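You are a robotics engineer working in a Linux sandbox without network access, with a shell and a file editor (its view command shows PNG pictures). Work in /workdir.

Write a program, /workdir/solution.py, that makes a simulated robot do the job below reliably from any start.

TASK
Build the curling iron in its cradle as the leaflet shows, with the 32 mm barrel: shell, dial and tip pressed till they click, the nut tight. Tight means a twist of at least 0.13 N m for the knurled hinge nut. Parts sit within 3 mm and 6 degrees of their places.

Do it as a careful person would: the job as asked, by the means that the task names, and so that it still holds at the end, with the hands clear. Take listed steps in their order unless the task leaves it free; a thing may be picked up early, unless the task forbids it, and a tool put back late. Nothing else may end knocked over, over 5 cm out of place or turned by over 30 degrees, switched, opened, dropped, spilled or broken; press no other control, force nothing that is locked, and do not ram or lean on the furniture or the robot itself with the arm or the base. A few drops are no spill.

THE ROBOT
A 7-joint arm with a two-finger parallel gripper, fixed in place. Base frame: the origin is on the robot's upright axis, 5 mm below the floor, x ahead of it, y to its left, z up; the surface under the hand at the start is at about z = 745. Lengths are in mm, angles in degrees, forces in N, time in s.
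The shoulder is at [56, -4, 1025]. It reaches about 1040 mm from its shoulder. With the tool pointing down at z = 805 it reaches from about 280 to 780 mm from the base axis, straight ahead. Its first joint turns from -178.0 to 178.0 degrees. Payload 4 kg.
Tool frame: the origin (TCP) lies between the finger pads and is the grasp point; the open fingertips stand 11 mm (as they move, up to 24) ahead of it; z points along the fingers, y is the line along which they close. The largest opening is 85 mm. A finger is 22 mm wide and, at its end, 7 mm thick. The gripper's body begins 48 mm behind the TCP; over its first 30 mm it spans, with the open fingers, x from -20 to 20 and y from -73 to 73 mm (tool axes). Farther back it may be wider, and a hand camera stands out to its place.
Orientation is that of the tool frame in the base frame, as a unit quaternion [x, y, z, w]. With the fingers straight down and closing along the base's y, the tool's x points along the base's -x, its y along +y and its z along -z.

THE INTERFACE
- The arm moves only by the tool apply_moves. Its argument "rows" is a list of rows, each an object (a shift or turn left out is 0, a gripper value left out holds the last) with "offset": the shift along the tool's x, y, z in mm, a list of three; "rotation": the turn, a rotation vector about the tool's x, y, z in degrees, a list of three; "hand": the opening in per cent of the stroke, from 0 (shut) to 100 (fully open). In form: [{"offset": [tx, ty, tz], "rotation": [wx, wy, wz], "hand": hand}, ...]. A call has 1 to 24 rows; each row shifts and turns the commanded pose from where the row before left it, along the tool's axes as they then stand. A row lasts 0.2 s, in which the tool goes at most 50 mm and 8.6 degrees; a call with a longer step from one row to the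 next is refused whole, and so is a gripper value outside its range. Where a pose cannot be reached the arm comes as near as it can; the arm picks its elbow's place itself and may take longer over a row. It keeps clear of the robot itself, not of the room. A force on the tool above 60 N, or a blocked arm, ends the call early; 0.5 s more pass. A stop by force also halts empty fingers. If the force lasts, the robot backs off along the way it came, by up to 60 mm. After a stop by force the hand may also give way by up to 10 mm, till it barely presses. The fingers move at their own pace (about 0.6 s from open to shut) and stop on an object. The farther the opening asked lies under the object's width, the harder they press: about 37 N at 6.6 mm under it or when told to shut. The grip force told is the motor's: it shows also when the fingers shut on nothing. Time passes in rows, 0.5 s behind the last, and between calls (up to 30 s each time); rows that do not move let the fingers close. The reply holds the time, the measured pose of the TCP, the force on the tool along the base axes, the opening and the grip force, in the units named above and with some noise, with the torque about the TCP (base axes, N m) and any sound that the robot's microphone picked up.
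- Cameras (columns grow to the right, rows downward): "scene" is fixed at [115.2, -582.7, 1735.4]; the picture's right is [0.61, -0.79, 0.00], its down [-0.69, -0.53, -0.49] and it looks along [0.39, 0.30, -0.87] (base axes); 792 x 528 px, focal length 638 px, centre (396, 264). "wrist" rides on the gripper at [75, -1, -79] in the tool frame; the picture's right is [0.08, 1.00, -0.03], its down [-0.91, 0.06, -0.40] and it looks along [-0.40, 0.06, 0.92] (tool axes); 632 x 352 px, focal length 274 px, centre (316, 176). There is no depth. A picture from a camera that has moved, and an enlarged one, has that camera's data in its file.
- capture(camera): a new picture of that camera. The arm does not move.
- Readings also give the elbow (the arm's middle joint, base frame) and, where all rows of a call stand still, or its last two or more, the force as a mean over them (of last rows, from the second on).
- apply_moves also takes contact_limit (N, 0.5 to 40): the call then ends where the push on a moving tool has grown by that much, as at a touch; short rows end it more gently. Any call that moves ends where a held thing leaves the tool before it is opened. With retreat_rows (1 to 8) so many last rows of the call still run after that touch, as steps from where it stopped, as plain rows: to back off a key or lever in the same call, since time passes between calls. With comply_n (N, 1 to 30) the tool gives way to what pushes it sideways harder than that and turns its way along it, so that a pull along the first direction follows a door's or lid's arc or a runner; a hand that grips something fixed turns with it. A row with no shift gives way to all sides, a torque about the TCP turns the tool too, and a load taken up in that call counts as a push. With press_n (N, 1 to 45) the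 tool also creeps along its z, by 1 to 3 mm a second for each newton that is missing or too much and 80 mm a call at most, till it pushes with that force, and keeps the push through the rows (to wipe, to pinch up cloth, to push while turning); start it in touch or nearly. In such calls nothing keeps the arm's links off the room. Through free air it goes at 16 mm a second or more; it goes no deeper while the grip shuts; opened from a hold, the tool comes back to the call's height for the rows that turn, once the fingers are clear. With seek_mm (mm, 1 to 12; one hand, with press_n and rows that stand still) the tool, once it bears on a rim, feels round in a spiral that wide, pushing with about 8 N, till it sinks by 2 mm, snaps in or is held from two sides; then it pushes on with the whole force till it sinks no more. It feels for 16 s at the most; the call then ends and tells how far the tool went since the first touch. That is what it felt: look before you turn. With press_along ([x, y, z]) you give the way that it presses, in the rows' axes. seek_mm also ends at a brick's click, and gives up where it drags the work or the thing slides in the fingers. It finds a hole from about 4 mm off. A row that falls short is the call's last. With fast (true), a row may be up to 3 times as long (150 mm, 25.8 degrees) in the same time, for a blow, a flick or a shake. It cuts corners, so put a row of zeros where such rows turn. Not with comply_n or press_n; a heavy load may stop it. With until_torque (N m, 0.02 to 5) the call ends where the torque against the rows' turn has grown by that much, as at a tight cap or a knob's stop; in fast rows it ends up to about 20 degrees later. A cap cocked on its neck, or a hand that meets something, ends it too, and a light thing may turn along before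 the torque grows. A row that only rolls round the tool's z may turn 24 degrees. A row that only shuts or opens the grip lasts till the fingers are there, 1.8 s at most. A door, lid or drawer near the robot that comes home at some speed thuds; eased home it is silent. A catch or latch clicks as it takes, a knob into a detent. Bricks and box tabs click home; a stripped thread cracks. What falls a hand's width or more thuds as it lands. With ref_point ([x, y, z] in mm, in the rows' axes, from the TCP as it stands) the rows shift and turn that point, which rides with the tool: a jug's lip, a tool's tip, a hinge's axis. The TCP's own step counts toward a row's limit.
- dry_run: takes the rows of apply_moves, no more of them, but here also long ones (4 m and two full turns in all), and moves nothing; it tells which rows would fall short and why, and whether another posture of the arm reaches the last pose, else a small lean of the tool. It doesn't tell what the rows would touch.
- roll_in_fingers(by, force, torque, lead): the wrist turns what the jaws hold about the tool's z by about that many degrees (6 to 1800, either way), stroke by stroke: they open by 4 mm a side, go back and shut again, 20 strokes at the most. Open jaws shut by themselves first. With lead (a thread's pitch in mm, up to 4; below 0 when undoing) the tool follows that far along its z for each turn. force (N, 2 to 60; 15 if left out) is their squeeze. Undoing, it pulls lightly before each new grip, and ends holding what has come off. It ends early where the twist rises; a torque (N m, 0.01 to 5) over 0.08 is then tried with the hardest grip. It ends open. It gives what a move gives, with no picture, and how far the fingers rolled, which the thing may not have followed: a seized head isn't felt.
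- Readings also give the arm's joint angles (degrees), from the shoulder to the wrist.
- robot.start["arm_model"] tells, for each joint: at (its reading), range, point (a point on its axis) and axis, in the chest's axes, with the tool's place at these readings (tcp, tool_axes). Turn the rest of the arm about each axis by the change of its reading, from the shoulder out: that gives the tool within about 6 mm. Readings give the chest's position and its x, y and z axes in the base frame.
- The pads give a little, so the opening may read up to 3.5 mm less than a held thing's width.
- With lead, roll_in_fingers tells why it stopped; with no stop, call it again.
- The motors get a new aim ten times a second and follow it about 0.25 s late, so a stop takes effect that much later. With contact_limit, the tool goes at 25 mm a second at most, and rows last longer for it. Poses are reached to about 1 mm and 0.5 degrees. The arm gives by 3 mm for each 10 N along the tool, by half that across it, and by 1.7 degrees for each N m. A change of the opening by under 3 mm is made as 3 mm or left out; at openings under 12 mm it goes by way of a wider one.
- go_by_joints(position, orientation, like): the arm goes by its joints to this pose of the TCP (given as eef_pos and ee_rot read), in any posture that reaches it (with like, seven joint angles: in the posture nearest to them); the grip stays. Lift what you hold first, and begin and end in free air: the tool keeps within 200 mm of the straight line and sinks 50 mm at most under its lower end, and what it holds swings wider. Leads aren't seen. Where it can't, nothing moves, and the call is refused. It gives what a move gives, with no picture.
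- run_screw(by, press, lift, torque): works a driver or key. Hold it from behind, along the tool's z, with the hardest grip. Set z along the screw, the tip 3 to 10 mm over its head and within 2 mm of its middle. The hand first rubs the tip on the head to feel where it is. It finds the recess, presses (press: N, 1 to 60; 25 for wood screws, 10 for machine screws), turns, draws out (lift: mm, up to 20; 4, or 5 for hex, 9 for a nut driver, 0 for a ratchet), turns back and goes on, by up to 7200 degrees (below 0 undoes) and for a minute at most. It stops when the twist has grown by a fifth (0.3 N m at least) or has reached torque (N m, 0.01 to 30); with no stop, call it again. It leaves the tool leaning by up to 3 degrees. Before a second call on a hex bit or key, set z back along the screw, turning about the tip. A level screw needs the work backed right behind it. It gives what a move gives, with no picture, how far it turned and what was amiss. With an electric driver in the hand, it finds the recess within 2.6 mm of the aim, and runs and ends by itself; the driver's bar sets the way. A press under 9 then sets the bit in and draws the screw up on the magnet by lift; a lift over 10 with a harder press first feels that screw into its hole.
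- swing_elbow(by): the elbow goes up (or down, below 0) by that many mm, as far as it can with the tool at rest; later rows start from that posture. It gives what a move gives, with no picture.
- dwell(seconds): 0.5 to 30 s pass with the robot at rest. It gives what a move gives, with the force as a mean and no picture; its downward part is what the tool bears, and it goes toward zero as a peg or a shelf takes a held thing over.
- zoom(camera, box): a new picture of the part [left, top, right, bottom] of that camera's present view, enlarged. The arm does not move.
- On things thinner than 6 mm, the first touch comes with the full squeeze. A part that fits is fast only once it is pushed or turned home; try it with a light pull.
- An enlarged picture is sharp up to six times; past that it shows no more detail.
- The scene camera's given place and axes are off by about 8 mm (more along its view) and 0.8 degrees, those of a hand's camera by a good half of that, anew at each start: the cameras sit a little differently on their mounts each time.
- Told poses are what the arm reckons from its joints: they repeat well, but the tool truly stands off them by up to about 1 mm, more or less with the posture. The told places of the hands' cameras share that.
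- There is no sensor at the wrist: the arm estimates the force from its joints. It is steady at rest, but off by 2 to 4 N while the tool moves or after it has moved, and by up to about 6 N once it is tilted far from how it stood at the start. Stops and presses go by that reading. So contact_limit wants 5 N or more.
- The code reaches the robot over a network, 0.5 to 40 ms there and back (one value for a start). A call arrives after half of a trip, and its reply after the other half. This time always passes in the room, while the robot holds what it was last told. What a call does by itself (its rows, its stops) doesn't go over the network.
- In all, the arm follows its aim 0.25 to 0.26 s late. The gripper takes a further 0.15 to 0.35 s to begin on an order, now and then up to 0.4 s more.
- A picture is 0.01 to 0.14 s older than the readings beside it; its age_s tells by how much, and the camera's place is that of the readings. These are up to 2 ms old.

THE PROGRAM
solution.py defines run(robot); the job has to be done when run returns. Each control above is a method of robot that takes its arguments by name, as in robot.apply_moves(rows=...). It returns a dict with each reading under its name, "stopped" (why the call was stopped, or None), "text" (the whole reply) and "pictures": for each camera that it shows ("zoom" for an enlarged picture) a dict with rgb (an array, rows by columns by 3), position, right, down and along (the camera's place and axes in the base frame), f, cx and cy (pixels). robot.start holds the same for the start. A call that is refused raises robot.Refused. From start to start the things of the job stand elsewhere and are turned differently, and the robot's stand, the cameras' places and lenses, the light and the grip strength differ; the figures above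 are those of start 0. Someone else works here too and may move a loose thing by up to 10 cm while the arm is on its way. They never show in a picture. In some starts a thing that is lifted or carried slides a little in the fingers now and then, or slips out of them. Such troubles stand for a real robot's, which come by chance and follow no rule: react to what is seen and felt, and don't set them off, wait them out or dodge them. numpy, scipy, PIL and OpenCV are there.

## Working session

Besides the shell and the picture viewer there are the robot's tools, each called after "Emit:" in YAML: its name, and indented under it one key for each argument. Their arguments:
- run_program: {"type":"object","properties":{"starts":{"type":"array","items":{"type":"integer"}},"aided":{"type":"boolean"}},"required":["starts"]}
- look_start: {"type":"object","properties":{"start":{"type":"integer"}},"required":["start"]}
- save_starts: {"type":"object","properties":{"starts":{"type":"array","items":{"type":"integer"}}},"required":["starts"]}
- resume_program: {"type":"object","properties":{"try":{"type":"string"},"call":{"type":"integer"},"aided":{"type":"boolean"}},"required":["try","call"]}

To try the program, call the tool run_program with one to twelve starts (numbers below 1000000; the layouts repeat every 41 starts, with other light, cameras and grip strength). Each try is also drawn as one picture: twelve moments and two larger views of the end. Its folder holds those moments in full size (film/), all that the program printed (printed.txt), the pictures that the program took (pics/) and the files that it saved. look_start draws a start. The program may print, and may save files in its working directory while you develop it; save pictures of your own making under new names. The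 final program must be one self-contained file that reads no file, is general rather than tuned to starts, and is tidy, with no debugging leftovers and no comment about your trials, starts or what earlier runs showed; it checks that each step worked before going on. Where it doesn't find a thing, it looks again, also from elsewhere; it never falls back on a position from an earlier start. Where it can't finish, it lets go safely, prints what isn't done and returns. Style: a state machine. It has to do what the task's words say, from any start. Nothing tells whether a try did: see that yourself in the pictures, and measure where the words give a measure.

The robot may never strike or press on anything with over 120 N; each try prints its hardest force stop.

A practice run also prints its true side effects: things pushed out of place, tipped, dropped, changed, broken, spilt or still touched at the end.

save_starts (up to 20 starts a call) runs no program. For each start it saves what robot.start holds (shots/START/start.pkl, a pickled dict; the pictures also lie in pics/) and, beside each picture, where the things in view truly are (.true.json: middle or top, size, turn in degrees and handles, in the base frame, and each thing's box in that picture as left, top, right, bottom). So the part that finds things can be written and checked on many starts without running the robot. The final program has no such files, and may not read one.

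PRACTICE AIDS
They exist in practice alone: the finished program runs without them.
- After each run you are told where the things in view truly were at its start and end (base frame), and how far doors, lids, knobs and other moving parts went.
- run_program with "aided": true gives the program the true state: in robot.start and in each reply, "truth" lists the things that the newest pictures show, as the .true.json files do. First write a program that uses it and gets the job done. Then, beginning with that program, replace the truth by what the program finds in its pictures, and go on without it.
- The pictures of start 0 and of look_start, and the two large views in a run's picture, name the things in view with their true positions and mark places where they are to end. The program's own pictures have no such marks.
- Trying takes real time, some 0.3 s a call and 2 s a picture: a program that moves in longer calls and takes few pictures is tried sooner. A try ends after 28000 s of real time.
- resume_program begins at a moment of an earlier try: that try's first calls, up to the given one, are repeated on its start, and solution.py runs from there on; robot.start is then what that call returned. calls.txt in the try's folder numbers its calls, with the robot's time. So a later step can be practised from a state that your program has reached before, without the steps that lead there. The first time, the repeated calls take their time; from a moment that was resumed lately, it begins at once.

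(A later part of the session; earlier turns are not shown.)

```bash
cd /workdir && cat src/models.py src/find.py
```

```text
# ---------------------------------------------------------------- the things of the job
# Each stands on its z = 0, with x toward the cord end of the finished iron.

def guide(shape, lo, hi, inner, outer, top, axis=0):
    """A wall on the cradle's plate with a lead-in on its inner side."""
    lead = inner + 1.45 * np.sign(outer - inner)
    shape.prism([(inner, 8), (outer, 8), (outer, top), (lead, top), (inner, top - 3.8)], lo, hi, axis)


def cradle_shape():
    s = Shape(3).box(-170, 199.4, -65.6, 39.4, 0, 8).box(-28.4, 170.2, -18.5, 18.5, 8, 16.8)
    for k in (-1, 1):
        guide(s, 3.6, 25.6, k * 18.35, k * 24.5, 30)
        guide(s, 145.8, 167.6, k * 18.35, k * 24.5, 30)
        guide(s, 114.85, 134.7, k * 9.9 - 44, k * 13.4 - 44, 40.2)
        s.box(-7, -1, k * 12.1, k * 19.9, 16.8, 27.5)
    guide(s, -18.5, 18.5, 170, 176.2, 24.6, axis=1)
    s.box(114.85, 134.7, -53.9, -34.1, 8, 30).box(-125.7, -105.9, -7.75, 7.75, 8, 17)
    return s.box(-192, -170, -24.5, -1.7, 0, 3.6).box(199.4, 221.4, -24.5, -1.7, 0, 3.6)


def stud(shape):
    return shape.lathe((-102.35, 0, 0), Z, [(5.2, 3), (48.2, 3), (49.2, 2)])


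def dial_shaft(shape):
    return shape.lathe((-29.6, 0, 0), Z, [(16.2, 3), (34.6, 3), (35.6, 2)])


def lower_shell_shape():
    s = Shape().box(-81.15, 81.15, -12.4, 12.4, 0, 8.35)
    for k in (-1, 1):
        s.prism([(k * 12.4, 0), (k * 15.4, 0), (k * 18, 3.3), (k * 18, 17), (k * 12.4, 17)], -85.2, 85.2, 0)
        s.box(k * 85.2, k * 81.15, -7.9, 7.9, 0, 9.3)
        for j in (-1, 1):
            s.box(j * 85.2, j * 81.15, k * 7.9, k * 12.4, 0, 17)
    s.box(-58.7, -56.4, -12.4, 12.4, 8.35, 14.8).box(55.3, 57.6, -12.4, 12.4, 8.35, 14.8)
    s.box(-112.6, -85.2, -10.7, 10.7, 0, 5.2)
    return stud(s)


def barrel_shape(radius=16):
    z = radius + .5
    s = Shape().box(-14, 12.9, -10.9, 10.9, z - 11.7, z + 16.8).ring((0, 0, z + 16.8), Z, 3.6)
    angles, corner = np.arange(6) * np.pi / 3, (radius + .3) / np.sin(np.pi / 3)
    s.prism(np.c_[corner * np.cos(angles), z + corner * np.sin(angles)], -23, -14, 0)
    s.lathe((0, 0, z), X, [(-143.3, radius - 1), (-142.3, radius), (-23, radius)])
    s.lathe((0, 0, z), X, [(-154.4, 7.9), (-143.3, 7.9)])
    return s.box(12.9, 21.9, -5.6, 5.6, z - 6, z + 6).box(21.9, 42.2, -11.7, 11.7, z - 8.2, z + 8.2)


def board_shape():
    s = Shape().box(-54.7, 54.7, -11.8, 11.8, 0, 1.6).box(-10, 13.2, -8.7, 8.7, 1.6, 18.8)
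    dial_shaft(s).box(-38.4, -20.8, -7.85, 7.85, 1.6, 16.2)
    s.box(24.7, 36.3, -5.8, 5.8, 1.6, 11.3).lathe((30.5, 0, 0), Z, [(11.3, 1.85), (19.9, 1.85)])
    for k, y in product((-1, 1), (-7, 0, 7)):
        s.mark(k * 45, k * 50.8, y - 1, y + 1, 2.2)
    return s


def swivel_shape():
    s = Shape(1.2).box(-10.3, 10.3, -11.55, 11.55, 0, 17.6)
    return s.lathe((0, 0, 9.2), X, [(10.3, 6.9), (24.4, 6.9), (26.4, 8.5), (41, 8.5)])


def button_shape():
    return Shape(1).lathe((0, 0, 0), Z, [(0, 9), (2.8, 9), (2.8, 5.9), (18, 5.9), (19, 4.9)]).ring((0, 0, 0), Z, 2.1)


def upper_shell_shape():
    side = [(18, 0), (18, 9.6), (15.8, 14.8), (10.6, 17)]
    s = Shape().prism(side + [(-y, z) for y, z in side[::-1]], -85.1, 85.1, 0, edges=False)
    for k in (-1, 1):
        s.lathe((0, k * 10.6, 9.6), X, [(-85.1, 7.4), (85.1, 7.4)], rims=False)
        s.line((k * 85.1, -10.6, 17), (k * 85.1, 10.6, 17)).line((-85.1, k * 18, 0), (85.1, k * 18, 0))
        for j in (-1, 1):
            s.line(*[(k * 85.1, j * y, z) for y, z in side])
    return s.ring((-30, 0, 17), Z, 4).ring((30, 0, 17), Z, 7).mark(61, 67.2, -9.15, 9.15, 17.4)


def dial_shape():
    return Shape(1).lathe((0, 0, 0), Z, [(0, 10.4), (14, 10.4)]).ring((0, 0, 0), Z, 3.3)


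def pointer_shape():
    return Shape(.3).box(-9.1, -1.7, -.85, .85, 14, 14.5)


def clamp_shape():
    s = Shape().lathe((0, 0, 0), Z, [(20.8, 10), (25, 10)]).ring((0, 0, 25), Z, 3.45)
    s.lathe((0, -44, 8.5), X, [(78.2, 3.9), (85.5, 8.5), (177.4, 8.5), (183.6, 5.8)])
    wire = [(7, -16.5, 22.9), (13.6, -30.2, 22.7), (47, -44, 8.5), (78.2, -44, 8.5)]
    for a, b in zip(wire, wire[1:]):
        s.rod(a, b, 2.7)
    s.prism([(-8, -1.4), (-39, 5.4), (-39, 11.6), (-8, 8)], 20.8, 25)
    s.box(9, 20.5, -3.6, 3.6, 20.8, 25, at=flat(yaw=-66.6))
    arc = np.radians(np.linspace(-10.5, 63.6, 5))
    outer, inner = (np.c_[r * np.cos(arc), 3.5 + r * np.sin(arc)] for r in (18.8, 17.3))
    for i in range(4):
        s.prism([outer[i], outer[i + 1], inner[i + 1], inner[i]], -137.3, -23.8, 0, edges=False)
    for x in (-137.3, -23.8):
        s.line(*[(x, *p) for p in outer])
    for p in (outer[0], outer[-1], inner[0], inner[-1]):
        s.line((-137.3, *p), (-23.8, *p))
    return s


def nut_shape():
    s = Shape(1).lathe((0, 0, 0), Z, [(3.6, 10.5), (14, 10.5)]).ring((0, 0, 14), Z, 3.1)
    return s.lathe((0, 0, 0), Z, [(0, 6), (3.6, 6)]).ring((0, 0, 0), Z, 3.1)


def tip_shape():
    s = Shape(1).lathe((0, 0, 15.75), X, [(-12.9, 11.6), (-7.4, 15.75), (12.9, 15.75)])
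    return s.ring((12.9, 0, 15.75), X, 8.35)


def leaflet_shape():
    s = Shape(8).prism([(-96.5, 0), (97, 0), (55, 265)], -210, 210, 0, edges=False)
    return s.line((-210, 55, 265), (-210, -96.5, 1), (210, -96.5, 1), (210, 55, 265), (-210, 55, 265))


def fingertips(gap):
    """How far the fingertips stand ahead of the TCP at this opening."""
    return np.interp(gap, (13, 25, 42, 59, 85), (24.3, 23.6, 21.5, 18.3, 11.3))


@lru_cache(None)
def hand_shape(gap):
    """The fingers with their linkage and the gripper's body, in the tool frame."""
    s, tip, g = Shape(), fingertips(gap), gap / 2
    for k in (-1, 1):
        s.box(-11.5, 11.5, k * (g - .6), k * (g + 6.7), tip - 37.5, tip + .3, edges=False)
        s.box(-7.5, 7.5, k * (g + 6), k * (g + 13), tip - 46, tip - 8, edges=False)
        knuckle = [(g, tip - 43), (g + 13, tip - 43), (24, -85), (4, -85)]
        link = [(g + 13, tip - 45), (g + 28, tip - 45), (58 + .35 * g, tip - 78), (58 + .35 * g, -95), (30, -95)]
        for outline, half in ((knuckle, 19.5), (link, 13.5)):
            s.prism([(k * y, z) for y, z in outline], -half, half, 0, edges=False)
    s.box(40, 104, -22, 22, -125, -90, edges=False).box(40, 95, -48, 48, -185, -135, edges=False)
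    return s.box(-20, 20, -38, 38, -80, -48, edges=False).box(-40, 40, -45, 45, -350, -78, edges=False)


# ---------------------------------------------------------------- finding things on the table

BLACK, RED, BRASS, GREEN, BLUE, GREY = range(6)


def colours(rgb, span):
    """How much each pixel looks like each of the six colours; black is what is dark and narrower than the span."""
    r, g, b = np.log(rgb + 12).transpose(2, 0, 1)
    light = np.maximum(np.maximum(r, g), b)
    tint = light - np.minimum(np.minimum(r, g), b)
    dark = cv2.morphologyEx(light, cv2.MORPH_CLOSE, np.ones((span, span))) - light
    signs = [np.minimum(dark - .4, .6 - tint), r - g - .2, np.minimum(g - b - .1, .2 + r - g),
             np.minimum(g - r - .15, g - b), np.minimum(b - r - .3, b - g - .1), np.minimum(.45 - tint, .8 - dark)]
    return np.clip(np.stack(signs) * 4, 0, 1)


class Chart:
    """What a set of shots shows over a part of the table: colours and level edges, height by height."""

    CELL = 2        # mm
    RIM = 50        # cells of blank margin round a layer
    SPAN = 440      # how far from its camera a shot is used

    def __init__(self, shots, table, corner, size):
        self.shots, self.table, self.corner = shots, table, np.array(corner, float)
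        self.cells = tuple(int(s / self.CELL) for s in size)
        self.views, self.layers = [self._from_above(shot) for shot in shots], {}

    def _from_above(self, shot):
        """The colours, edges and weight that a shot gives to the table round its camera, as whole numbers."""
        eye = shot.cam[:3, 3]
        x, y = np.meshgrid(*[np.arange(-self.SPAN, self.SPAN, self.CELL)] * 2)
        ground = np.dstack([x + eye[0], y + eye[1], 0 * x + self.table])
        rgb = shot.sample(shot.project(ground), .5)
        slope = [cv2.Sobel(np.log(rgb + 12), -1, i, 1 - i) for i in (1, 0)]
        edge = np.sum((slope[0] + 1j * slope[1]) ** 2, 2)
        edge /= cv2.dilate(abs(edge), np.ones((3, 3))) + .06
        sparse = ground[2::4, 2::4]
        steep = (eye[2] - self.table) / norm(sparse - eye)
        weight = shot.shows(sparse.reshape(-1, 3)).reshape(steep.shape) * steep ** 3
        weight = cv2.resize(cv2.erode(np.float32(1000 * weight), np.ones((3, 3))), x.shape)
        return eye, [np.int16(channel * weight) for channel in (*colours(rgb, 29), edge.real, edge.imag, 1)]

    def layer(self, height, step):
        """Six colours and eight directions of edges at one height, in per cent and in cells of the step."""
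        if (height, step) not in self.layers:
            total = np.zeros((9, *self.cells[::-1]), np.int16)
            for eye, channels in self.views:
                scale = 1 - height / (eye[2] - self.table)
                warp = np.c_[scale * np.eye(2), (eye[:2] - scale * self.SPAN - self.corner) / self.CELL]
                for plane, channel in zip(total, channels):
                    plane += cv2.warpAffine(channel, warp, self.cells)
            k, weight = step // self.CELL, np.float32(total[-1] + 200) / 100
            *tints, real, imag = [cv2.GaussianBlur(c / weight, (0, 0), .55 * k)[::k, ::k] for c in total[:-1]]
            edges = (k ** .6 * (real * np.cos(a) + imag * np.sin(a)) for a in np.arange(8) * np.pi / 4)
            self.layers[height, step] = [np.pad(np.int8(np.clip(c, -127, 127).round()), self.RIM) for c in chain(tints, edges)]
        return self.layers[height, step]

    def candidates(self, thing, taken=(), count=7):
        """The likeliest poses of a thing that stands upright on the table, where no (shape, pose) is taken."""
        eye = 1e5 * Z
        P, D = thing.shape.edges(eye)
        level = np.flatnonzero((abs(D[:, 2]) < .5) & ~thing.shape.hides(P, eye) & (P[:, 2] < 100))
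        level = level[::max(1, len(level) // 70)]
        radius = norm(P[:, :2]).max()
        step = 2 if radius < 60 else 4 if radius < 200 else 6
        rim = self.RIM
        tints, spots = zip(*thing.colours)
        points = np.vstack([P[level], spots])
        layers = [self.layer(int(round(z / 3 / step) * 3 * step), step) for z in points[:, 2]]
        ny, nx = np.array(layers[0][0].shape) - 2 * rim
        best, best_yaw = np.zeros((2, ny, nx), np.float32)
        for yaw in np.arange(0, 360, 360 if thing.round else np.degrees(1.4 * step / radius)):
            bins = 6 + np.round((heading(D[level].T) + 90 + yaw) / 22.5).astype(int) % 8
            cells = np.round(apply(flat(yaw=yaw), points)[:, :2] / step).astype(int) + rim
            sums = np.zeros((2, ny, nx), np.int16)
            for layer, channel, (x, y) in zip(layers, [*bins, *tints], cells):
                sums[int(channel < 6)] += layer[channel][y:y + ny, x:x + nx]
            score = sums[0] / np.float32(100 * len(level)) * (sums[1] / np.float32(100 * len(tints)) + .15)
            best_yaw[score > best] = yaw
            best = np.maximum(best, score)
        found = []
        while len(found) < count and best.max() > .03:
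            y, x = np.unravel_index(best.argmax(), best.shape)
            T = flat(*self.corner + step * np.array([x, y]), self.table, best_yaw[y, x])
            if not covered(thing, T, taken):
                fit = match(self.shots, thing, thing.flipped(T))
                found.append((best[y, x] * fit.share ** 2, fit.pose))
            cv2.circle(best, (int(x), int(y)), 7, -1, -1)
        return [T for _, T in sorted(found, key=lambda pair: -pair[0])]


def covered(thing, T, taken):
    """Whether much of a thing at this pose would lie in or under one of the taken (shape, pose)."""
    cloud = apply(T, thing.shape.cloud)
    cloud = (cloud + np.r_[cloud.mean(0)[:2], cloud[:, 2].min()] * (.1, .1, 2)) / (1.1, 1.1, 3)
    for shape, K in taken:
        local = apply(inv(K), cloud)
        if np.mean(shape.hides(local, 1e4 * K[2, :3]) | (shape.distance(local) < 0)) > .3:
            return True
    return False


def match(shots, thing, poses):
    """The best fit of a thing that rests within a few mm of one of these poses; the first is the likeliest."""
    shots = [s for s in shots if s.shows(apply(poses[0], thing.shape.cloud)).mean() > .15]
    shots = sorted(shots, key=lambda s: norm((s.cam - poses[0])[:3, 3]) / s.f)[:3]
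    fits = []
    for T in poses:
        level = flat(*T[:3, 3], heading(T[:, 0]))
        turn = 0 if thing.spins(T) else 280 / max(16, norm(thing.shape.hull[:, :2]).max())
        T = search(shots, thing.shape, T, (7, 6, 0, 0, 0, turn), level)
        fits.append(refine(shots, thing.shape, T, (3, 3, .2, 0, 0, turn), level))
    return max(fits, key=lambda fit: fit.share + .03 * (fit is fits[0]) + .3 * np.log(fit.count * fit.share + 1))


def by_pointer(shot, T):
    """The dial's pose, turned so that the dark line on its top points along its -x."""
    angles = np.arange(0, 360, .5)
    rays = np.c_[np.cos(np.radians(angles)), np.sin(np.radians(angles)), 0 * angles]
    points = rays[:, None] * np.linspace(4, 8.5, 12)[:, None] + 14 * Z
    light = shot.sample(shot.project(apply(T, points)), 1).mean((1, 2))
    dip = np.roll(light, 30) + np.roll(light, -30) - 2 * light
    dip = sum(np.roll(dip, k) for k in range(-8, 9))
    line, rough = pointer_shape(), T @ flat(yaw=angles[dip.argmax()] + 180)
    fine = refine([shot], line, rough, (1, 1, 0, 0, 0, 10), widths=(.6, .3, .2)).pose
    return T @ flat(yaw=heading((inv(T) @ fine)[:, 0]))
```

```bash
cd /workdir && cat src/parts.py src/arm.py src/plan.py
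```

```text
# A grip: where the fingertips go in the part's frame, the width there, and the headings that the camera may have.
Grip = namedtuple('Grip', 'point width yaws')
ALONG, ANY = (0, 180), tuple(sorted(range(0, 360, 15), key=lambda yaw: abs((yaw + 90) % 180 - 90)))


@dataclass(eq=False)
class Thing:
    name: str
    shape: Shape
    colours: list = ()      # (colour, point) that it shows from above
    sure: float = .74       # the share of its edges that a close picture meets at least
    axis: tuple = (0, 0, 0)     # about which it is round
    flips: tuple = (0,)     # turns at which it looks much the same from afar
    faces: tuple = ()       # (roll, pitch) of the other ways in which it may lie
    margin: float = 0       # room to keep from it beyond the usual

    def spins(self, T):
        """Whether it looks the same from all sides at this pose."""
        return abs(T[2, :3] @ self.axis) > .9

    @property
    def round(self):
        return self.spins(np.eye(4))

    def middle(self, T):
        """The level frame under the middle of the thing at this pose."""
        hull = self.shape.hull
        return flat(*apply(T, (hull.min(0) + hull.max(0)) / 2)[:2], apply(T, hull)[:, 2].min(), heading(T[:, 0]))

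    def flipped(self, T):
        return [moved(T, self.middle(T), (0, 0, 0, 0, 0, yaw)) for yaw in (self.flips if tilt(T) < 20 else ALONG)]

    def tumbled(self, T):
        """The poses on other faces in which it may lie at the place of this upright pose."""
        poses, small = [], norm(self.shape.hull).max() < 50
        for roll, pitch in self.faces:
            face = pose(R=rot(pitch * Y) @ rot(roll * X))
            face = pose(-self.middle(face)[:3, 3]) @ face
            step = 360 if self.spins(face) else 30 if small else 180
            poses += [self.middle(T) @ flat(0, y, 0, yaw) @ face
                      for yaw in range(0, 360, step) for y in ((0,) if small else (-6, 6))]
        return poses


@dataclass(eq=False)
class Part(Thing):
    host: Thing = None      # what it goes onto
    seat: tuple = ()        # its place in the host's frame
    peg: Shape = None       # the piece of the host to aim by, where the rest is hidden
    play: tuple = (.8, .8, 0, 0, 0, .3)     # how far the host may have shifted and turned
    way: tuple = (0, 0, -1)     # the direction in which it goes to its seat
    entry: float = 12       # this far short of the seat it is still clear of everything
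    rest: float = 0         # this far short of the seat the fastening takes over
    fastening: str = 'release'
    forces: tuple = (12, 20, 30, 40)    # the pushes that are tried till it clicks
    top: tuple = ()         # where the shut fingers may press it down
    slack: float = 0        # by how much to turn it where it doesn't go in
    sag: tuple = (0, 0)     # how far it may roll and pitch in the fingers
    grips: tuple = ()       # grips with which it can be put in
    handles: tuple = ()     # further grips, only to bring it to a better place


def spots(colour, a, b, n):
    return [(colour, p) for p in np.linspace(a, b, n)]


def cross(colour, radius, z):
    return spots(colour, (-radius, 0, z), (radius, 0, z), 2) + spots(colour, (0, -radius, z), (0, radius, z), 2)


def barrel_looks(radius, collar):
    return barrel_shape(radius), (spots(BRASS, (-135, -8, 1.7 * radius), (-30, 8, 1.7 * radius), 5)
                                  + spots(collar, (-18.5, -7, 2 * radius), (-18.5, 7, 2 * radius), 5))


SHIFT = (1, 1, 0, 0, 0, 0)
CRADLE = Thing('cradle', cradle_shape(), spots(GREY, (-160, -25, 8), (190, -25, 8), 6))
LEAFLET = Thing('leaflet', leaflet_shape(), margin=10, colours=(
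    spots(BLACK, (120, -68, 50), (180, -68, 50), 4) + spots(BLACK, (-30, -66, 55), (15, -72, 43), 4)))
COLUMN = Thing('robot', Shape().lathe((0, 0, 0), Z, [(0, 75), (400, 75)]), margin=10)
THIN_BARREL, THICK_BARREL = SPARES = [
    Part(f'{size} mm barrel', *barrel_looks(size / 2, collar),
         handles=[Grip((-60, 0, 5), size, ALONG), Grip((3, 0, 14), 21.8, ALONG), Grip((-110, 0, 5), size, ALONG)])
    for size, collar in ((25, BLUE), (38, GREEN))]

LOWER = Part('lower shell', lower_shell_shape(), spots(BLACK, (-95, 0, 8), (80, 0, 8), 8),
             flips=ALONG, faces=((90, 0), (-90, 0), (180, 10)),
             host=CRADLE, seat=(84.5, 0, 16.8), play=(), entry=17, top=(0, 0, 8.35), slack=.2, sag=(0, .5),
             grips=[Grip((x, 0, 3), 36, ALONG) for x in (-8, -25, 10, -42)],
             handles=[Grip((-102.35, 0, 20), 6, ANY), Grip((35, 0, 3), 36, ALONG)])
BARREL = Part('32 mm barrel', *barrel_looks(16, RED), faces=[(roll, 0) for roll in (60, -60, 115, -115, 180)],
              host=LOWER, seat=(-102.35, 0, .4), entry=48, top=(-30, 0, 32.5), slack=.9, sag=(0, .5),
              grips=[Grip((3, 0, 14), 21.8, (180,))], handles=[Grip((-60, 0, 5), 32, ALONG)])
BOARD = Part('board', board_shape(),
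             spots(GREEN, (-42, 0, 2), (42, 0, 2), 2) + spots(BLUE, (-30, -5, 16), (-30, 5, 16), 2) + [(BLACK, (2, 0, 18))],
             faces=((100, 0), (-100, 0)),
             host=LOWER, seat=(-.5, 0, 8.35), entry=13, top=(1.6, 0, 18.8), slack=.4, sag=(0, .5),
             grips=[Grip((1.6, 0, 10.5), 17.4, ALONG)], handles=[Grip((-29.6, 0, 21), 6, ANY)])
SWIVEL = Part('swivel', swivel_shape(), spots(GREY, (-5, 0, 17), (35, 0, 17), 4),
              flips=(0, 90, 180, 270), faces=((90, 6), (0, -90)),
              host=LOWER, seat=(69.5, 0, 8.35), entry=13, top=(-6, 0, 17.6), slack=.9,
              grips=[Grip((0, 0, 10.2), 23.1, ALONG)],
              handles=[Grip((0, 0, 3), 23.1, (0, 180, 25, -25, 155, 205)), Grip((15.3, 0, 3), 51.3, (90, 270))])
BUTTON = Part('button', button_shape(), spots(RED, (0, 0, 6), (0, 0, 18), 2), axis=(0, 0, 1), faces=((101.5, 0), (180, 0)),
              host=BOARD, seat=(30.5, 0, 12.1), entry=11, rest=7, fastening='twist', top=(0, 0, 19),
              grips=[Grip((0, 0, 8), 11.8, ANY)])
UPPER = Part('upper shell', upper_shell_shape(), spots(BLACK, (-75, 9, 16), (75, 9, 16), 8),
             flips=ALONG, faces=((90, 0), (-90, 0), (180, 0)),
             host=LOWER, seat=(0, 0, 17.4), play=(), entry=31, rest=1.6, fastening='press', top=(2, 0, 17), slack=.2,
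             grips=[Grip((x, 0, 2.5), 35.6, ALONG) for x in (0, -15, 15, -30)],
             handles=[Grip((0, 0, 2.5), 35.6, (15, -15, 165, 195, 30, -30, 150, 210))])
DIAL = Part('dial', dial_shape(), cross(GREY, 7, 12), axis=(0, 0, 1), faces=((90, 0), (180, 0)),
            host=BOARD, seat=(-29.6, 0, 26.3), peg=dial_shaft(Shape(.7)), play=SHIFT,
            entry=13, rest=3, fastening='press', top=(0, 0, 14),
            grips=[Grip((0, 0, 2.5), 21.5, ANY)])
CLAMP = Part('clamp', clamp_shape(),
             spots(BLACK, (90, -44, 14), (175, -44, 14), 6) + spots(BRASS, (-130, 14, 14), (-30, 14, 14), 3), sure=.7,
             host=LOWER, seat=(-102.35, 0, 13), peg=stud(Shape(.7)), play=SHIFT,
             entry=34, rest=14, fastening='lay', sag=(.5, .5),
             grips=[Grip((62, -44, 2), 5.4, (180,))],
             handles=[Grip((62, -44, 2), 5.4, (0,)), Grip((100, -44, 2), 17, ALONG)])
NUT = Part('nut', nut_shape(), cross(BRASS, 7, 12), axis=(0, 0, 1), faces=((90, 0), (180, 0)),
           host=LOWER, seat=(-102.35, 0, 38.6), peg=stud(Shape(.7)), play=SHIFT,
           entry=14, rest=7, fastening='screw',
           grips=[Grip((0, 0, 4.5), 21.5, ANY)])
TIP = Part('tip', tip_shape(), cross(BLACK, 8, 20), sure=.64,
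           axis=(1, 0, 0), flips=tuple(range(0, 360, 45)), faces=((0, 90), (0, -90)),
           host=BARREL, seat=(-156.2, 0, .75), play=(.8, .5, 0, 0, 0, 2.5), way=(1, 0, 0),
           entry=14, rest=3, fastening='press', forces=(10, 15, 20, 25),
           grips=[Grip((0, 0, 6), 31.5, (0,))],
           handles=[Grip((0, 0, 6), 31.5, (180,)), Grip((0, 0, 6), 25.8, (90, 270))])

STEPS = [LOWER, BARREL, BOARD, SWIVEL, BUTTON, UPPER, DIAL, CLAMP, NUT, TIP]
PLAINEST_FIRST = [BARREL, THICK_BARREL, THIN_BARREL, BOARD, CLAMP, LOWER, UPPER, BUTTON, NUT, TIP, DIAL, SWIVEL]


# ---------------------------------------------------------------- the arm

class Trouble(Exception):
    """A step didn't go as it should."""


class Kinematics:
    """The arm's joints, to tell beforehand which poses it reaches with its elbow up."""

    def __init__(self, start):
        model = start['arm_model']
        chest = pose(start['chest position'], np.array(start['chest axes']).T)
        self.at, self.range = np.array(model['at']), np.array(model['range'])
        self.points = apply(chest, model['point'])
        self.axes = np.array(model['axis']) @ chest[:3, :3].T
        self.axes /= norm(self.axes)[:, None]
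        self.tool = chest @ pose(model['tcp'], Rotation.from_matrix(np.array(model['tool_axes']).T).as_matrix())
        self.column = self.points[0] * (1, 1, 0)
        self.wrist = (self.tool[:3, 3] - self.points[5]) @ self.tool[:3, 2]

    def forward(self, joints):
        T, points, axes = np.eye(4), [], []
        for point, axis, angle in zip(self.points, self.axes, joints - self.at):
            points.append(apply(T, point))
            axes.append(T[:3, :3] @ axis)
            R = rot(axis * angle)
            T = T @ pose(point - R @ point, R)
        return T @ self.tool, np.array(points), np.array(axes)

    def joints(self, T):
        """Joint angles for this pose with room to spare, or None."""
        _, azimuth, _, spin, _, _ = self.polar(T)
        q, ease = np.array([azimuth, 35, 0, 70, 0, 75, spin]), np.array([1, 1, .2, 1, 1, 1, 1])
        for _ in range(40):
            F, points, axes = self.forward(q)
            error = np.r_[T[:3, 3] - F[:3, 3], 5 * rotvec(T[:3, :3] @ F[:3, :3].T)]
            if norm(error) < .2:
                spare = np.minimum(q - self.range[:, 0], self.range[:, 1] - q)
                return q if spare.min() > 4 and spare[6] > 20 and q[3] > 22 else None
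            J = np.vstack([np.cross(axes, F[:3, 3] - points).T, 286 * axes.T])
            step = ease * (J.T @ np.linalg.solve((J * ease) @ J.T + 25 * np.eye(6), error))
            q = q + np.degrees(step) * min(1, .4 / abs(step).max())
        return None

    def polar(self, T):
        """A pose as the wrist's radius and azimuth, the TCP's height, and the hand's spin and two leans."""
        wrist = T[:3, 3] - self.wrist * T[:3, 2] - self.column
        R = rot(-heading(wrist) * Z) @ T[:3, :3] @ rot(180 * X)
        lean = np.cross(Z, R[:, 2])
        lean *= np.degrees(np.arctan2(norm(lean), R[2, 2])) / max(norm(lean), 1e-9)
        return np.array([norm(wrist[:2]), heading(wrist), T[2, 3], heading(rot(-lean) @ R[:, 0]), *lean[:2]])

    def from_polar(self, c):
        radius, azimuth, height, spin, *lean = c
        R = rot(azimuth * Z) @ rot((*lean, 0)) @ rot(spin * Z) @ rot(180 * X)
        position = self.column + radius * rot(azimuth * Z)[:, 0] + self.wrist * R[:, 2]
        return pose((*position[:2], height), R)

    def arc(self, A, B):
        """Poses from A to B, a row apart, round the robot's column and within the last joint's range."""
        a, b = self.polar(A), self.polar(B)
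        radius, azimuth, height, spin, *lean = b - a
        way = norm([radius, np.radians(azimuth) * (max(a[0], b[0]) + 100), height]) + 5 * norm(lean)
        turn = abs(azimuth + spin) + norm(lean)
        n = max(1, int(np.ceil(way / 44)), int(np.ceil(turn / 8)))
        return [self.from_polar(a + (b - a) * (i + 1) / n) for i in range(n)]


class Arm:
    """The robot's controls in the base frame. `aim` is the pose that the arm was last told."""

    def __init__(self, robot):
        self.robot, self.heard = robot, ''
        self._read(robot.start)
        self.aim = self.pose
        self.kinematics = Kinematics(robot.start)
        picture = robot.start['pictures']['wrist']
        self.lens = dict(picture, rgb=np.zeros_like(picture['rgb']))
        self.mount, self.camera_fix = inv(self.pose) @ camera_of(picture), np.eye(4)

    def _read(self, reply):
        self.reply, self.at_rest = reply, False
        self.pose = pose(reply['eef_pos'], Rotation.from_quat(reply['ee_rot']).as_matrix())

    def call(self, name, **arguments):
        reply = getattr(self.robot, name)(**arguments)
        if name not in ('capture', 'zoom'):
            self._read(reply)
            self.heard += reply['text']
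        return reply

    def rest(self):
        if not self.at_rest:
            self.call('dwell', seconds=.6)
            self.at_rest = True

    @property
    def gap(self):
        return self.reply['finger_gap']

    def follow(self, poses, **options):
        """Pass through these poses, a row each. Tells whether the arm came to the end without a touch."""
        for i in range(0, len(poses), 24):
            path = [self.aim, *poses[i:i + 24]]
            steps = [change(A, B) for A, B in zip(path, path[1:])]
            rows = [{'offset': d[:3].tolist(), 'rotation': d[3:].tolist()} for d in steps]
            reply = self.call('apply_moves', rows=rows, **options)
            if 'as much as was asked' in (reply['stopped'] or ''):
                self.aim = self._stopped_at(path)
                return False
            if reply['stopped'] or 'out of reach' in reply['text']:
                self.aim = self.pose
                raise Trouble(reply['stopped'] or 'out of reach')
            self.aim = path[-1]
        off = change(self.aim, self.pose)
        if 'contact_limit' not in options:
            self.aim = moved(self.aim, self.aim, off * (.5 if norm(off[:3]) < 1.2 else .9))
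        return True

    def _stopped_at(self, path):
        """Where a stop leaves the aim: on a straight path, as far along it as the tool got."""
        start, way = path[0][:3, 3], path[-1][:3, 3] - path[0][:3, 3]
        if norm(change(path[0], path[-1])[3:]) > 1 or norm(way) < .1:
            return self.pose
        return pose(start + way * ((self.pose[:3, 3] - start) @ way) / (way @ way), path[-1][:3, :3])

    def line(self, T, step=44, **options):
        return self.follow(straight(self.aim, T, step), **options)

    def settle(self, T, way):
        """Go to a pose, and take up what the readings show it to be off across the way."""
        for tolerance in (.25, .3, .35, .4, .5):
            self.line(T)
            if norm(np.cross(way, (T - self.pose)[:3, 3])) < tolerance:
                break

    def push(self, direction, force):
        """Push till the force is reached, and ease off there."""
        return not self.line(pose(direction * (12 + .6 * force)) @ self.aim, step=1.6, contact_limit=force)

    def raise_elbow(self):
        if abs(self.reply['joint angles'][2]) > 28:
            self.call('swing_elbow', by=300)

    def jump(self, T):
        """Go to a pose by the joints, into the posture with the elbow up."""
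        self.call('go_by_joints', position=T[:3, 3].tolist(), like=self.kinematics.joints(T).tolist(),
                  orientation=Rotation.from_matrix(T[:3, :3]).as_quat().tolist())
        self.aim = T

    def open(self, gap):
        self.call('apply_moves', rows=[{'hand': min(100, gap / .85)}])

    def shut(self):
        self.open(0)

    def view(self, T):
        """The empty picture that the hand's camera would have at this pose of the tool."""
        camera = T @ self.mount
        axes = dict(zip(('right', 'down', 'along', 'position'), camera[:3].T))
        return Shot(dict(self.lens, **axes), self.camera_fix, [(hand_shape(round(self.gap)), T)])

    def shot(self, box=None):
        """A picture of the hand's camera, whole or of a box in it. Its data tell the tool's pose best."""
        self.rest()
        if box is None:
            picture = self.call('capture', camera='wrist')['pictures']['wrist']
        else:
            picture = self.call('zoom', camera='wrist', box=[int(b) for b in box])['pictures']['zoom']
        self.pose = camera_of(picture) @ inv(self.mount)
        return Shot(picture, self.camera_fix, [(hand_shape(round(self.gap)), self.pose)])

    def shots(self, points, margin=6, most=3):
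        """Enlarged pictures that together show these points, as far as they are in view."""
        view = self.view(self.pose)
        points = np.vstack([points + margin * k * axis for axis in (X, Y) for k in (-1, 1)])
        uv = view.project(points)
        uv = uv[(uv > -20).all(1) & (uv < view.size + 20).all(1)]
        if not len(uv):
            return []
        uv = np.clip(uv, 0, view.size)
        long_side = np.argmax(np.ptp(uv, axis=0) / view.size)
        count = int(np.clip(np.ceil(2.6 * np.ptp(uv[:, long_side]) / view.size[long_side]), 1, most))
        cuts = np.linspace(uv[:, long_side].min(), uv[:, long_side].max(), count + 1)
        shots = []
        for lo, hi in zip(cuts, cuts[1:]):
            part = uv[(uv[:, long_side] > lo - 8) & (uv[:, long_side] < hi + 8)]
            if len(part):
                size = view.size * np.clip((np.ptp(part, axis=0) / view.size).max(), .2, 1)
                corner = np.clip((part.min(0) + part.max(0) - size) / 2, 0, view.size - size)
                shots.append(self.shot([*corner, *(corner + size)]))
        return shots


# ---------------------------------------------------------------- planning

Grasp = namedtuple('Grasp', 'tool width opening final')     # the tool's pose is in the part's frame


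def backed(T, distance):
    """A tool pose drawn back along the fingers."""
    return T @ flat(z=-distance)


def tool_at(grip, yaw, pitch, roll, opening):
    """The tool's pose with the pads at the grip's point and no corner of a fingertip below it."""
    T = down((*grip.point[:2], 0), yaw, pitch, roll) @ flat(z=10 - fingertips(grip.width))
    corners = list(product((-11, 11), (-opening / 2 - 7, opening / 2 + 7), [fingertips(grip.width)]))
    return raised(T, grip.point[2] - apply(T, corners)[:, 2].min())


@lru_cache(None)
def grasps_of(part):
    """All ways to take a part, with their cost, the best first."""
    options = []
    for rank, grip in enumerate([*part.grips, *part.handles]):
        leans = product((0, 10, 20, 30, 40, 50, -10, -20), (0, -6, 6))
        for (turn, yaw), (pitch, roll), spare in product(enumerate(grip.yaws), leans, (14, 8)):
            askew = 0 if grip.yaws is ANY else abs((yaw + 45) % 90 - 45)
            opening = min(85, round(grip.width + spare + 1.1 * askew))
            final = rank < len(part.grips) and not pitch and not roll
            cost = (4 * rank + .2 * turn + (14 - spare) + 60 * (not final)
                    + max(pitch, -2 * pitch) + 3 * abs(roll) + askew)
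            options.append((cost, Grasp(tool_at(grip, yaw, pitch, roll, opening), grip.width, opening, final)))
    return sorted(options, key=lambda option: option[0])


def between(a, A, b, B):
    """How far two shapes at their poses are apart, at least."""
    return min(a.distance(apply(inv(A) @ B, b.cloud)).min(), b.distance(apply(inv(B) @ A, a.cloud)).min())


class Bench:
    """Where the things stand, and where there is room between them."""

    def __init__(self, kinematics):
        self.kinematics = kinematics
        self.table = 740.
        self.at = {COLUMN: pose(kinematics.column + self.table * Z)}
        self.covered = []

    def note(self, thing, T):
        """Record a thing that was found on the table, which tells also that the table reaches there."""
        self.at[thing] = T
        self.covered += list(apply(T, thing.shape.hull)[:, :2])

    def others(self, *skip):
        return [(thing.shape, T) for thing, T in self.at.items() if thing not in skip]

    def room(self, shape, T, *skip):
        """How far a shape at this pose is from the nearest thing, at least."""
        room = 60.
        mine = apply(T, shape.hull)
        for thing, K in self.at.items():
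            local, hull = apply(inv(K), mine), thing.shape.hull
            apart = np.maximum(local.min(0) - hull.max(0), hull.min(0) - local.max(0)).max()
            if thing not in skip and apart - thing.margin < room:
                room = min(room, between(shape, T, thing.shape, K) - thing.margin)
        return room

    def off_lane(self, thing, T):
        """How far a thing at this pose is from the lane, beyond the cradle's end, in which the tip is put on."""
        seat = self.at[CRADLE] @ pose(np.sum([LOWER.seat, BARREL.seat, TIP.seat], 0))
        grasp = grasps_of(TIP)[0][1]
        load = (TIP.shape, np.eye(4)), (hand_shape(grasp.opening - 6), grasp.tool)
        return min(between(thing.shape, T, shape, seat @ flat(x) @ K) for shape, K in load for x in (0, -TIP.entry))

    def reaches(self, *poses):
        """Whether the arm gets to all these poses with its forearm clear of the leaflet."""
        for T in poses:
            joints = self.kinematics.joints(T)
            if joints is None:
                return False
            points = self.kinematics.forward(joints)[1]
            forearm = np.linspace(points[3], points[5], 8)
            if LEAFLET in self.at and LEAFLET.shape.distance(apply(inv(self.at[LEAFLET]), forearm)).min() < 75:
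                return False
        return True

    def grasp(self, part, T, limit=np.inf, drawback=lambda grasp: 0):
        """The best way to take a part at this pose, or None. The drawback adds to the cost of each."""
        best, elsewhere = None, self.at.get(part)
        self.at[part] = T
        for cost, grasp in grasps_of(part):
            if cost >= limit:
                break
            G, hand = T @ grasp.tool, hand_shape(grasp.opening)
            radius, _, _, spin, _, _ = self.kinematics.polar(G)
            if not 235 < radius < 735 or abs(spin) > 165 or apply(G, hand.hull)[:, 2].min() < self.table + 1:
                continue
            room = min(self.room(hand, backed(G, d)) for d in (0, 15, 35, 60, 90))
            cost += 8 * max(0, 6 - room) + 200 * max(0, 1.5 - room) + drawback(grasp)
            if (room > -.5 and cost < limit and self.room(hand, raised(G, 80), part) > 3
                    and self.reaches(G, backed(G, 90), raised(G, 90))):
                best, limit = grasp, cost
        self.at.pop(part) if elsewhere is None else self.at.update({part: elsewhere})
        return best

    def free_place(self, part, held, tool, opening):
        """A pose on the table, near by, where the held part can be put down and then taken from straight above."""
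        now, column = tool @ held, self.kinematics.column
        outline = cv2.convexHull(np.float32(self.covered))
        options = []
        for radius, azimuth, turn in product(range(330, 680, 30), range(-110, 70, 4), range(-120, 121, 30)):
            yaw = heading(now[:, 0]) + azimuth - heading(now[:3, 3] - column) + turn
            T = flat(*(column + radius * rot(azimuth * Z)[:, 0])[:2], self.table, yaw)
            options.append((norm((T - now)[:2, 3]) + abs(turn), T))
        options.sort(key=lambda option: option[0])
        for room, (_, T) in product((30, 12), options):
            G = T @ inv(held)
            if (self.room(part.shape, T) > room and self.room(hand_shape(opening), G) > room / 2
                    and all(cv2.pointPolygonTest(outline, p[:2], False) > 0 for p in apply(T, part.shape.hull))
                    and self.reaches(G, raised(G, 90)) and self.grasp(part, T, limit=15)):
                return T
        raise Trouble('no free place on the table')

    def route(self, A, B, load):
        """A way from A to B, up, across and down, as low as is safe. The load lists (shape, pose in the tool frame)."""
        k = self.kinematics
        points = np.vstack([apply(T, shape.hull) for shape, T in load])

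        def over(T, height):
            return raised(T, max(0, self.table + height - apply(T, points)[:, 2].min()))

        def drawn_in(T, radius, swing):
            _, azimuth, *rest = k.polar(T)
            return k.from_polar([radius, azimuth + swing, *rest])

        def room(S):
            return min(self.room(shape, S @ T) for shape, T in load)

        for swing, height, radius in product((0, -15, 15), (40, 60, 85, 130, 300), (None, 500, 420, 340)):
            stops = [over(A, height), over(B, height)]
            ends = [(max(room(S), 4) - 3, S[:3, 3]) for S in stops]
            if radius:
                stops[1:1] = [drawn_in(T, radius, swing) for T in stops]
            across = [T for P, Q in zip(stops, stops[1:]) for T in k.arc(P, Q)]
            if self.reaches(*stops) and all(room(S) > min(14, *(least + .05 * norm(S[:3, 3] - end) for least, end in ends))
                                            for S in [stops[0], *across]):
                return k.arc(A, stops[0]) + across + k.arc(stops[-1], B)
        raise Trouble('no free way')
```

```bash
cd /workdir && sed -n 1,280p src/job.py
```

```text
# ---------------------------------------------------------------- the job

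NUT_TORQUE = .26    # N m; twice what counts as tight, since the arm only estimates it
PATIENCE = 7        # setbacks with one part before the job is given up


class Job:
    """A state machine: each state is a method that returns the next state, or raises Trouble."""

    def __init__(self, robot):
        self.arm = Arm(robot)
        self.bench = Bench(self.arm.kinematics)
        self.todo = list(STEPS)
        self.overview = []      # the newest shots of the whole table
        self.side = 1           # which way round the camera looked for them
        self.grasp = None       # how the part is, or is to be, taken
        self.held = None        # the pose of the held part in the tool frame
        self.goal = None        # the tool's pose at which the part is gripped, or is in its seat
        self.last_seen = self.arm.pose      # where to begin looking for a part that is gone
        self.failed = []        # grasps that went wrong
        self.missed = []        # poses at which the part wasn't, on a closer look
        self.setbacks = 0
        self.faults = []        # parts that have shifted since they were put in

    @property
    def part(self):
        return self.todo[0]

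    def next_part(self):
        self.todo.pop(0)
        self.setbacks, self.missed = 0, []

    def run(self):
        state = self.find_cradle
        while state:
            try:
                state = state()
            except (Trouble, self.arm.robot.Refused) as trouble:
                print(f'{state.__name__}: {trouble}')
                self.setbacks += 1
                state = None if state == self.finish else self.recover if self.setbacks < PATIENCE + 3 else self.finish
        undone = ', '.join(part.name for part in STEPS if part in self.faults + self.todo)
        print(f'Not in place: {undone}.' if undone else 'The curling iron is built.')

    # ------------------------------------------------------------ moving and looking

    def load(self):
        """What rides with the tool, as (shape, pose in the tool frame)."""
        hand = [(hand_shape(round(self.arm.gap)), np.eye(4))]
        return hand if self.held is None else hand + [(self.part.shape, self.held)]

    def travel(self, T):
        """Go to a pose over all that is in the way; gently, if something is held."""
        path = self.bench.route(self.arm.aim, T, self.load())
        if self.held is not None:
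            path = [S for A, B in zip([self.arm.aim, *path], path) for S in straight(A, B, 12, 4)]
        self.arm.follow(path)
        self.arm.raise_elbow()

    def behind(self, shots, thing):
        """These shots, with all that may hide the thing in them."""
        hand, *held = [(shape, self.arm.pose @ T) for shape, T in self.load()]
        for shot in shots:
            shot.hiders = [hand] + (held if thing in self.bench.at else []) + self.bench.others(thing, COLUMN)
        return shots

    def close_ups(self, thing, T, margin=6, piece=None):
        return self.behind(self.arm.shots(apply(T, (piece or thing.shape).cloud), margin), thing)

    def overlook(self, radius, azimuth):
        """A picture from high above, with the camera looking sideways."""
        self.travel(self.arm.kinematics.from_polar((radius, azimuth, self.bench.table + 380, 90 * self.side, 0, 0)))
        return self.arm.shot()

    def survey(self):
        """Pictures of the whole table, from the other side each time."""
        self.side = -self.side
        self.arm.shut()
        self.overview = [self.overlook(560, azimuth + 8 * self.side) for azimuth in range(65, -101, -15)]

    def chart(self, shots, corner=(-180, -1020), size=(1224, 1728)):
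        for shot in shots:
            shot.cam = shot.told @ self.arm.camera_fix
            shot.hiders[1:] = [(LEAFLET.shape, self.bench.at[LEAFLET])] if LEAFLET in self.bench.at else []
        return Chart(shots, self.bench.table, corner, size)

    def locate(self, thing, chart):
        """Look at the likeliest places of a thing in enlarged pictures, and note where it is."""
        best, taken = Fit(None, thing.sure - .22, None), self.bench.others(thing)
        for T in chart.candidates(thing, taken)[:3]:
            cloud = apply(T, thing.shape.cloud)
            views = [s for s in chart.shots if s.shows(cloud).any()]
            if views and best.share < thing.sure:
                view = max(views, key=lambda s: s.shows(cloud, 10).mean() / norm(s.cam[:3, 3] - cloud.mean(0)) ** .5)
                self.travel(view.hiders[0][1])
                fit = match(self.close_ups(thing, T, 35 if len(thing.flips) > 1 else 10), thing, T)
                doubt = .15 * sum(norm((fit.pose - K)[:3, 3]) < 6 for K in self.missed)
                if fit.share - doubt > best.share and not covered(thing, fit.pose, taken):
                    best = fit._replace(share=fit.share - doubt)
        if best.pose is not None:
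            self.bench.note(thing, best.pose)
        return best.pose is not None

    def sight(self, part):
        """Measure a part that lies where it was last seen. Tells whether it does."""
        T = self.bench.at[part]
        shots = self.close_ups(part, T)
        fit = match(shots, part, T)
        if fit.share > part.sure:
            self.bench.at[part] = by_pointer(shots[0], fit.pose) if part is DIAL else fit.pose
        return fit.share > part.sure

    def sight_cradle(self):
        """Measure the cradle from this posture of the arm, and with it all that is built so far."""
        at = self.bench.at
        fit = refine(self.behind([self.arm.shot()], CRADLE), CRADLE.shape, at[CRADLE], (.7, .7, .5, 0, 0, .1))
        shift = fit.pose @ inv(at[CRADLE])
        for thing in [CRADLE, *(part for part in STEPS if part not in self.todo)]:
            at[thing] = shift @ at[thing]

    def sight_host(self):
        """Measure what the held part goes onto."""
        part, T = self.part, self.bench.at[self.part.host]
        shape = part.peg or part.host.shape
        shots = self.close_ups(part.host, T, piece=part.peg)
        fit = refine(shots, shape, search(shots, shape, T, part.play), part.play)
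        if fit.share > .7:
            self.bench.at[part.host] = fit.pose

    def sight_held(self):
        """Measure the part in the fingers. Tells how far it has slid there, as six numbers in the tool frame."""
        part = self.part
        shots, tool = self.close_ups(part, self.arm.pose @ self.held), self.arm.pose
        for shot in shots:
            shot.cam = shots[-1].cam
        T, pads, (roll, pitch), spin = tool @ self.held, tool @ flat(z=18), part.sag, .2 * (not part.round)
        fit = refine(shots, part.shape, T, (1, .3, 0, roll, pitch, spin), pads)
        T = search(shots, part.shape, T, (6, 0, 6, 24 * roll, 6, 0), pads)
        loose = refine(shots, part.shape, T, (3, .3, 3, 6 * roll, 3, spin), pads, widths=(2, 1.2, .6, .3))
        slid = change(tool @ self.held, loose.pose, pads)
        if loose.share > fit.share + .05 and (norm(slid[:3]) > 1.5 or norm(slid[3:]) > 2.5):
            fit = loose
        else:
            slid = np.zeros(6)
        if fit.share < .5:
            raise Trouble(f'the {part.name} does not lie in the fingers as it should')
        self.held = inv(tool) @ (by_pointer(shots[0], fit.pose) if part is DIAL else fit.pose)
        return slid

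    def sight_built(self, part):
        """Measure a part that is put in, from two sides. Tells whether it is in its place, and whether it lies flush."""
        at = self.bench.at
        outward = np.sign(at[CRADLE][:3, 1] @ (at[CRADLE][:3, 3] - self.arm.kinematics.column))
        middle = apply(inv(at[CRADLE]) @ self.seat(part), part.shape.cloud)[:, 0].mean()
        shots = []
        for x, y in ((-50, -62), (50, -12)):
            self.travel(at[CRADLE] @ down((middle + x, y * outward, 130), 90 * outward))
            if not shots:
                self.sight_cradle()
            shots += self.close_ups(part, self.seat(part))
        seat, turn = self.seat(part), 250 / norm(part.shape.hull).max()
        starts = [seat, search(shots, part.shape, seat, (3, 3, 6, 0, turn, 0))]
        fit = max((refine(shots, part.shape, T, (3, 3, 3, 1, 3, 2 * (not part.round))) for T in starts),
                  key=lambda fit: fit.share)
        off, d = apply(fit.pose, part.shape.hull) - apply(seat, part.shape.hull), change(seat, fit.pose)
        placed = fit.share > part.sure - .1 and norm(off.mean(0)) < 3.3 and norm(d[3:]) < 6
        flush = placed and off[:, 2].max() < 2 and abs(d[4]) < 3
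        at[part] = moved(seat, seat, d * (1, 1, 0, 0, 0, 1)) if placed else fit.pose
        return placed, flush

    def press_down(self, part, force):
        """Press on a part that is put in, with the shut fingers."""
        arm = self.arm
        arm.shut()
        above = raised(self.seat(part) @ down(part.top, 180), fingertips(0) + 14)
        self.travel(above)
        arm.line(raised(above, -18), step=1.6, contact_limit=6)
        if force > 6:
            arm.push(-Z, force)
        arm.line(raised(above, 30), step=9)

    def make_sit(self, part):
        """Look at a part that is put in, and press it down where it stands proud. Tells whether it is in its place."""
        placed, flush = self.sight_built(part)
        for force in (6, 6) if part is SWIVEL else (15, 35):
            if part.top and not flush and norm(change(self.seat(part), self.bench.at[part])[:2]) < 3:
                self.press_down(part, force)
                placed, flush = self.sight_built(part)
        return placed

    def seat(self, part):
        return self.bench.at[part.host] @ pose(part.seat)

    def goal_for(self, held):
        """The tool's pose with the part in its seat; one that is the same all round goes in with the camera toward the tip."""
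        seat = self.seat(self.part)
        if self.part in (BUTTON, NUT):
            seat = seat @ flat(yaw=180 - heading(inv(held)[:, 0]))
        return seat @ inv(held)

    def drawback(self, grasp):
        """What speaks against a grasp: that it went wrong before, or that the arm can't put the part in with it."""
        cost = 30 * sum(grasp is other for other in self.failed)
        if grasp.final:
            goal = self.goal_for(inv(grasp.tool))
            above = raised(goal, 70)
            cost += 60 * (self.bench.room(hand_shape(grasp.opening), above) < 14 or not self.bench.reaches(goal, above))
        return cost

    @property
    def way(self):
        return self.bench.at[self.part.host][:3, :3] @ self.part.way

    def short_of_goal(self, distance):
        return pose(-distance * self.way) @ self.goal

    @property
    def missing(self):
        """How far the held part still is from its seat."""
        return (self.goal - self.arm.pose)[:3, 3] @ self.way

    @property
    def astray(self):
        """How far the tool is to the side of its way to the goal."""
        return (self.arm.pose - self.short_of_goal(self.missing))[:3, 3]

    @property
    def clicked(self):
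        return 'snap' in self.arm.heard

    # ------------------------------------------------------------ states

    def find_cradle(self):
        arm, bench, k = self.arm, self.bench, self.arm.kinematics
        arm.line(raised(arm.aim, bench.table + 350 - arm.aim[2, 3]))
        arm.jump(k.from_polar((470, -20, bench.table + 350, -30, 0, 0)))
        self.survey()
        bench.at.pop(LEAFLET, None)
        chart = self.chart(self.overview, (100, -900), (900, 1260))
        for thing in (CRADLE, LEAFLET):
            found = chart.candidates(thing, bench.others(thing))
            if not found:
                raise Trouble(f'the {thing.name} is not in sight')
            bench.at[thing] = found[0]
        T = search(self.overview, CRADLE.shape, bench.at[CRADLE], (8, 8, 12, 0, 0, 1.5))
        bench.at[CRADLE] = refine(self.overview, CRADLE.shape, T, (9, 9, 9, 0, 0, 2), widths=(3, 2, 1)).pose
        return self.calibrate_camera

    def calibrate_camera(self):
        arm, bench = self.arm, self.bench
        middle = apply(bench.at[CRADLE], (30, -25, 130))
        azimuth = heading(middle - arm.kinematics.column)
        arm.open(85)
        shots = []
        for spin, pitch in ((-145, 0), (-90, 22), (-90, -22), (-30, 0), (30, 0), (90, 22), (90, -22), (145, 0)):
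            self.travel(down(middle, azimuth + spin, pitch))
            shots.append(arm.shot())
        T, fix, share = calibrate(shots, CRADLE.shape, bench.at[CRADLE], arm.camera_fix)
        if share < .6:
            raise Trouble('the cradle is not where it seemed to be')
        arm.camera_fix, bench.table = fix, T[2, 3]
        bench.note(CRADLE, T)
        arm.shut()
        return self.take_stock

    def take_stock(self):
        bench = self.bench
        T = bench.at.pop(LEAFLET)
        found = self.chart(self.overview, T[:2, 3] - 300, (600, 600)).candidates(LEAFLET, count=2)
        bench.note(LEAFLET, found[0] if found else T)
        for again in (False, True):
            missing = [thing for thing in PLAINEST_FIRST if thing not in bench.at]
            if missing:
                if again:
                    self.survey()
                chart = self.chart(self.overview)
                for thing in missing:
                    self.locate(thing, chart)
        self.todo[-1:-1] = [spare for spare in SPARES if spare in bench.at and bench.off_lane(spare, bench.at[spare]) < 2]
```

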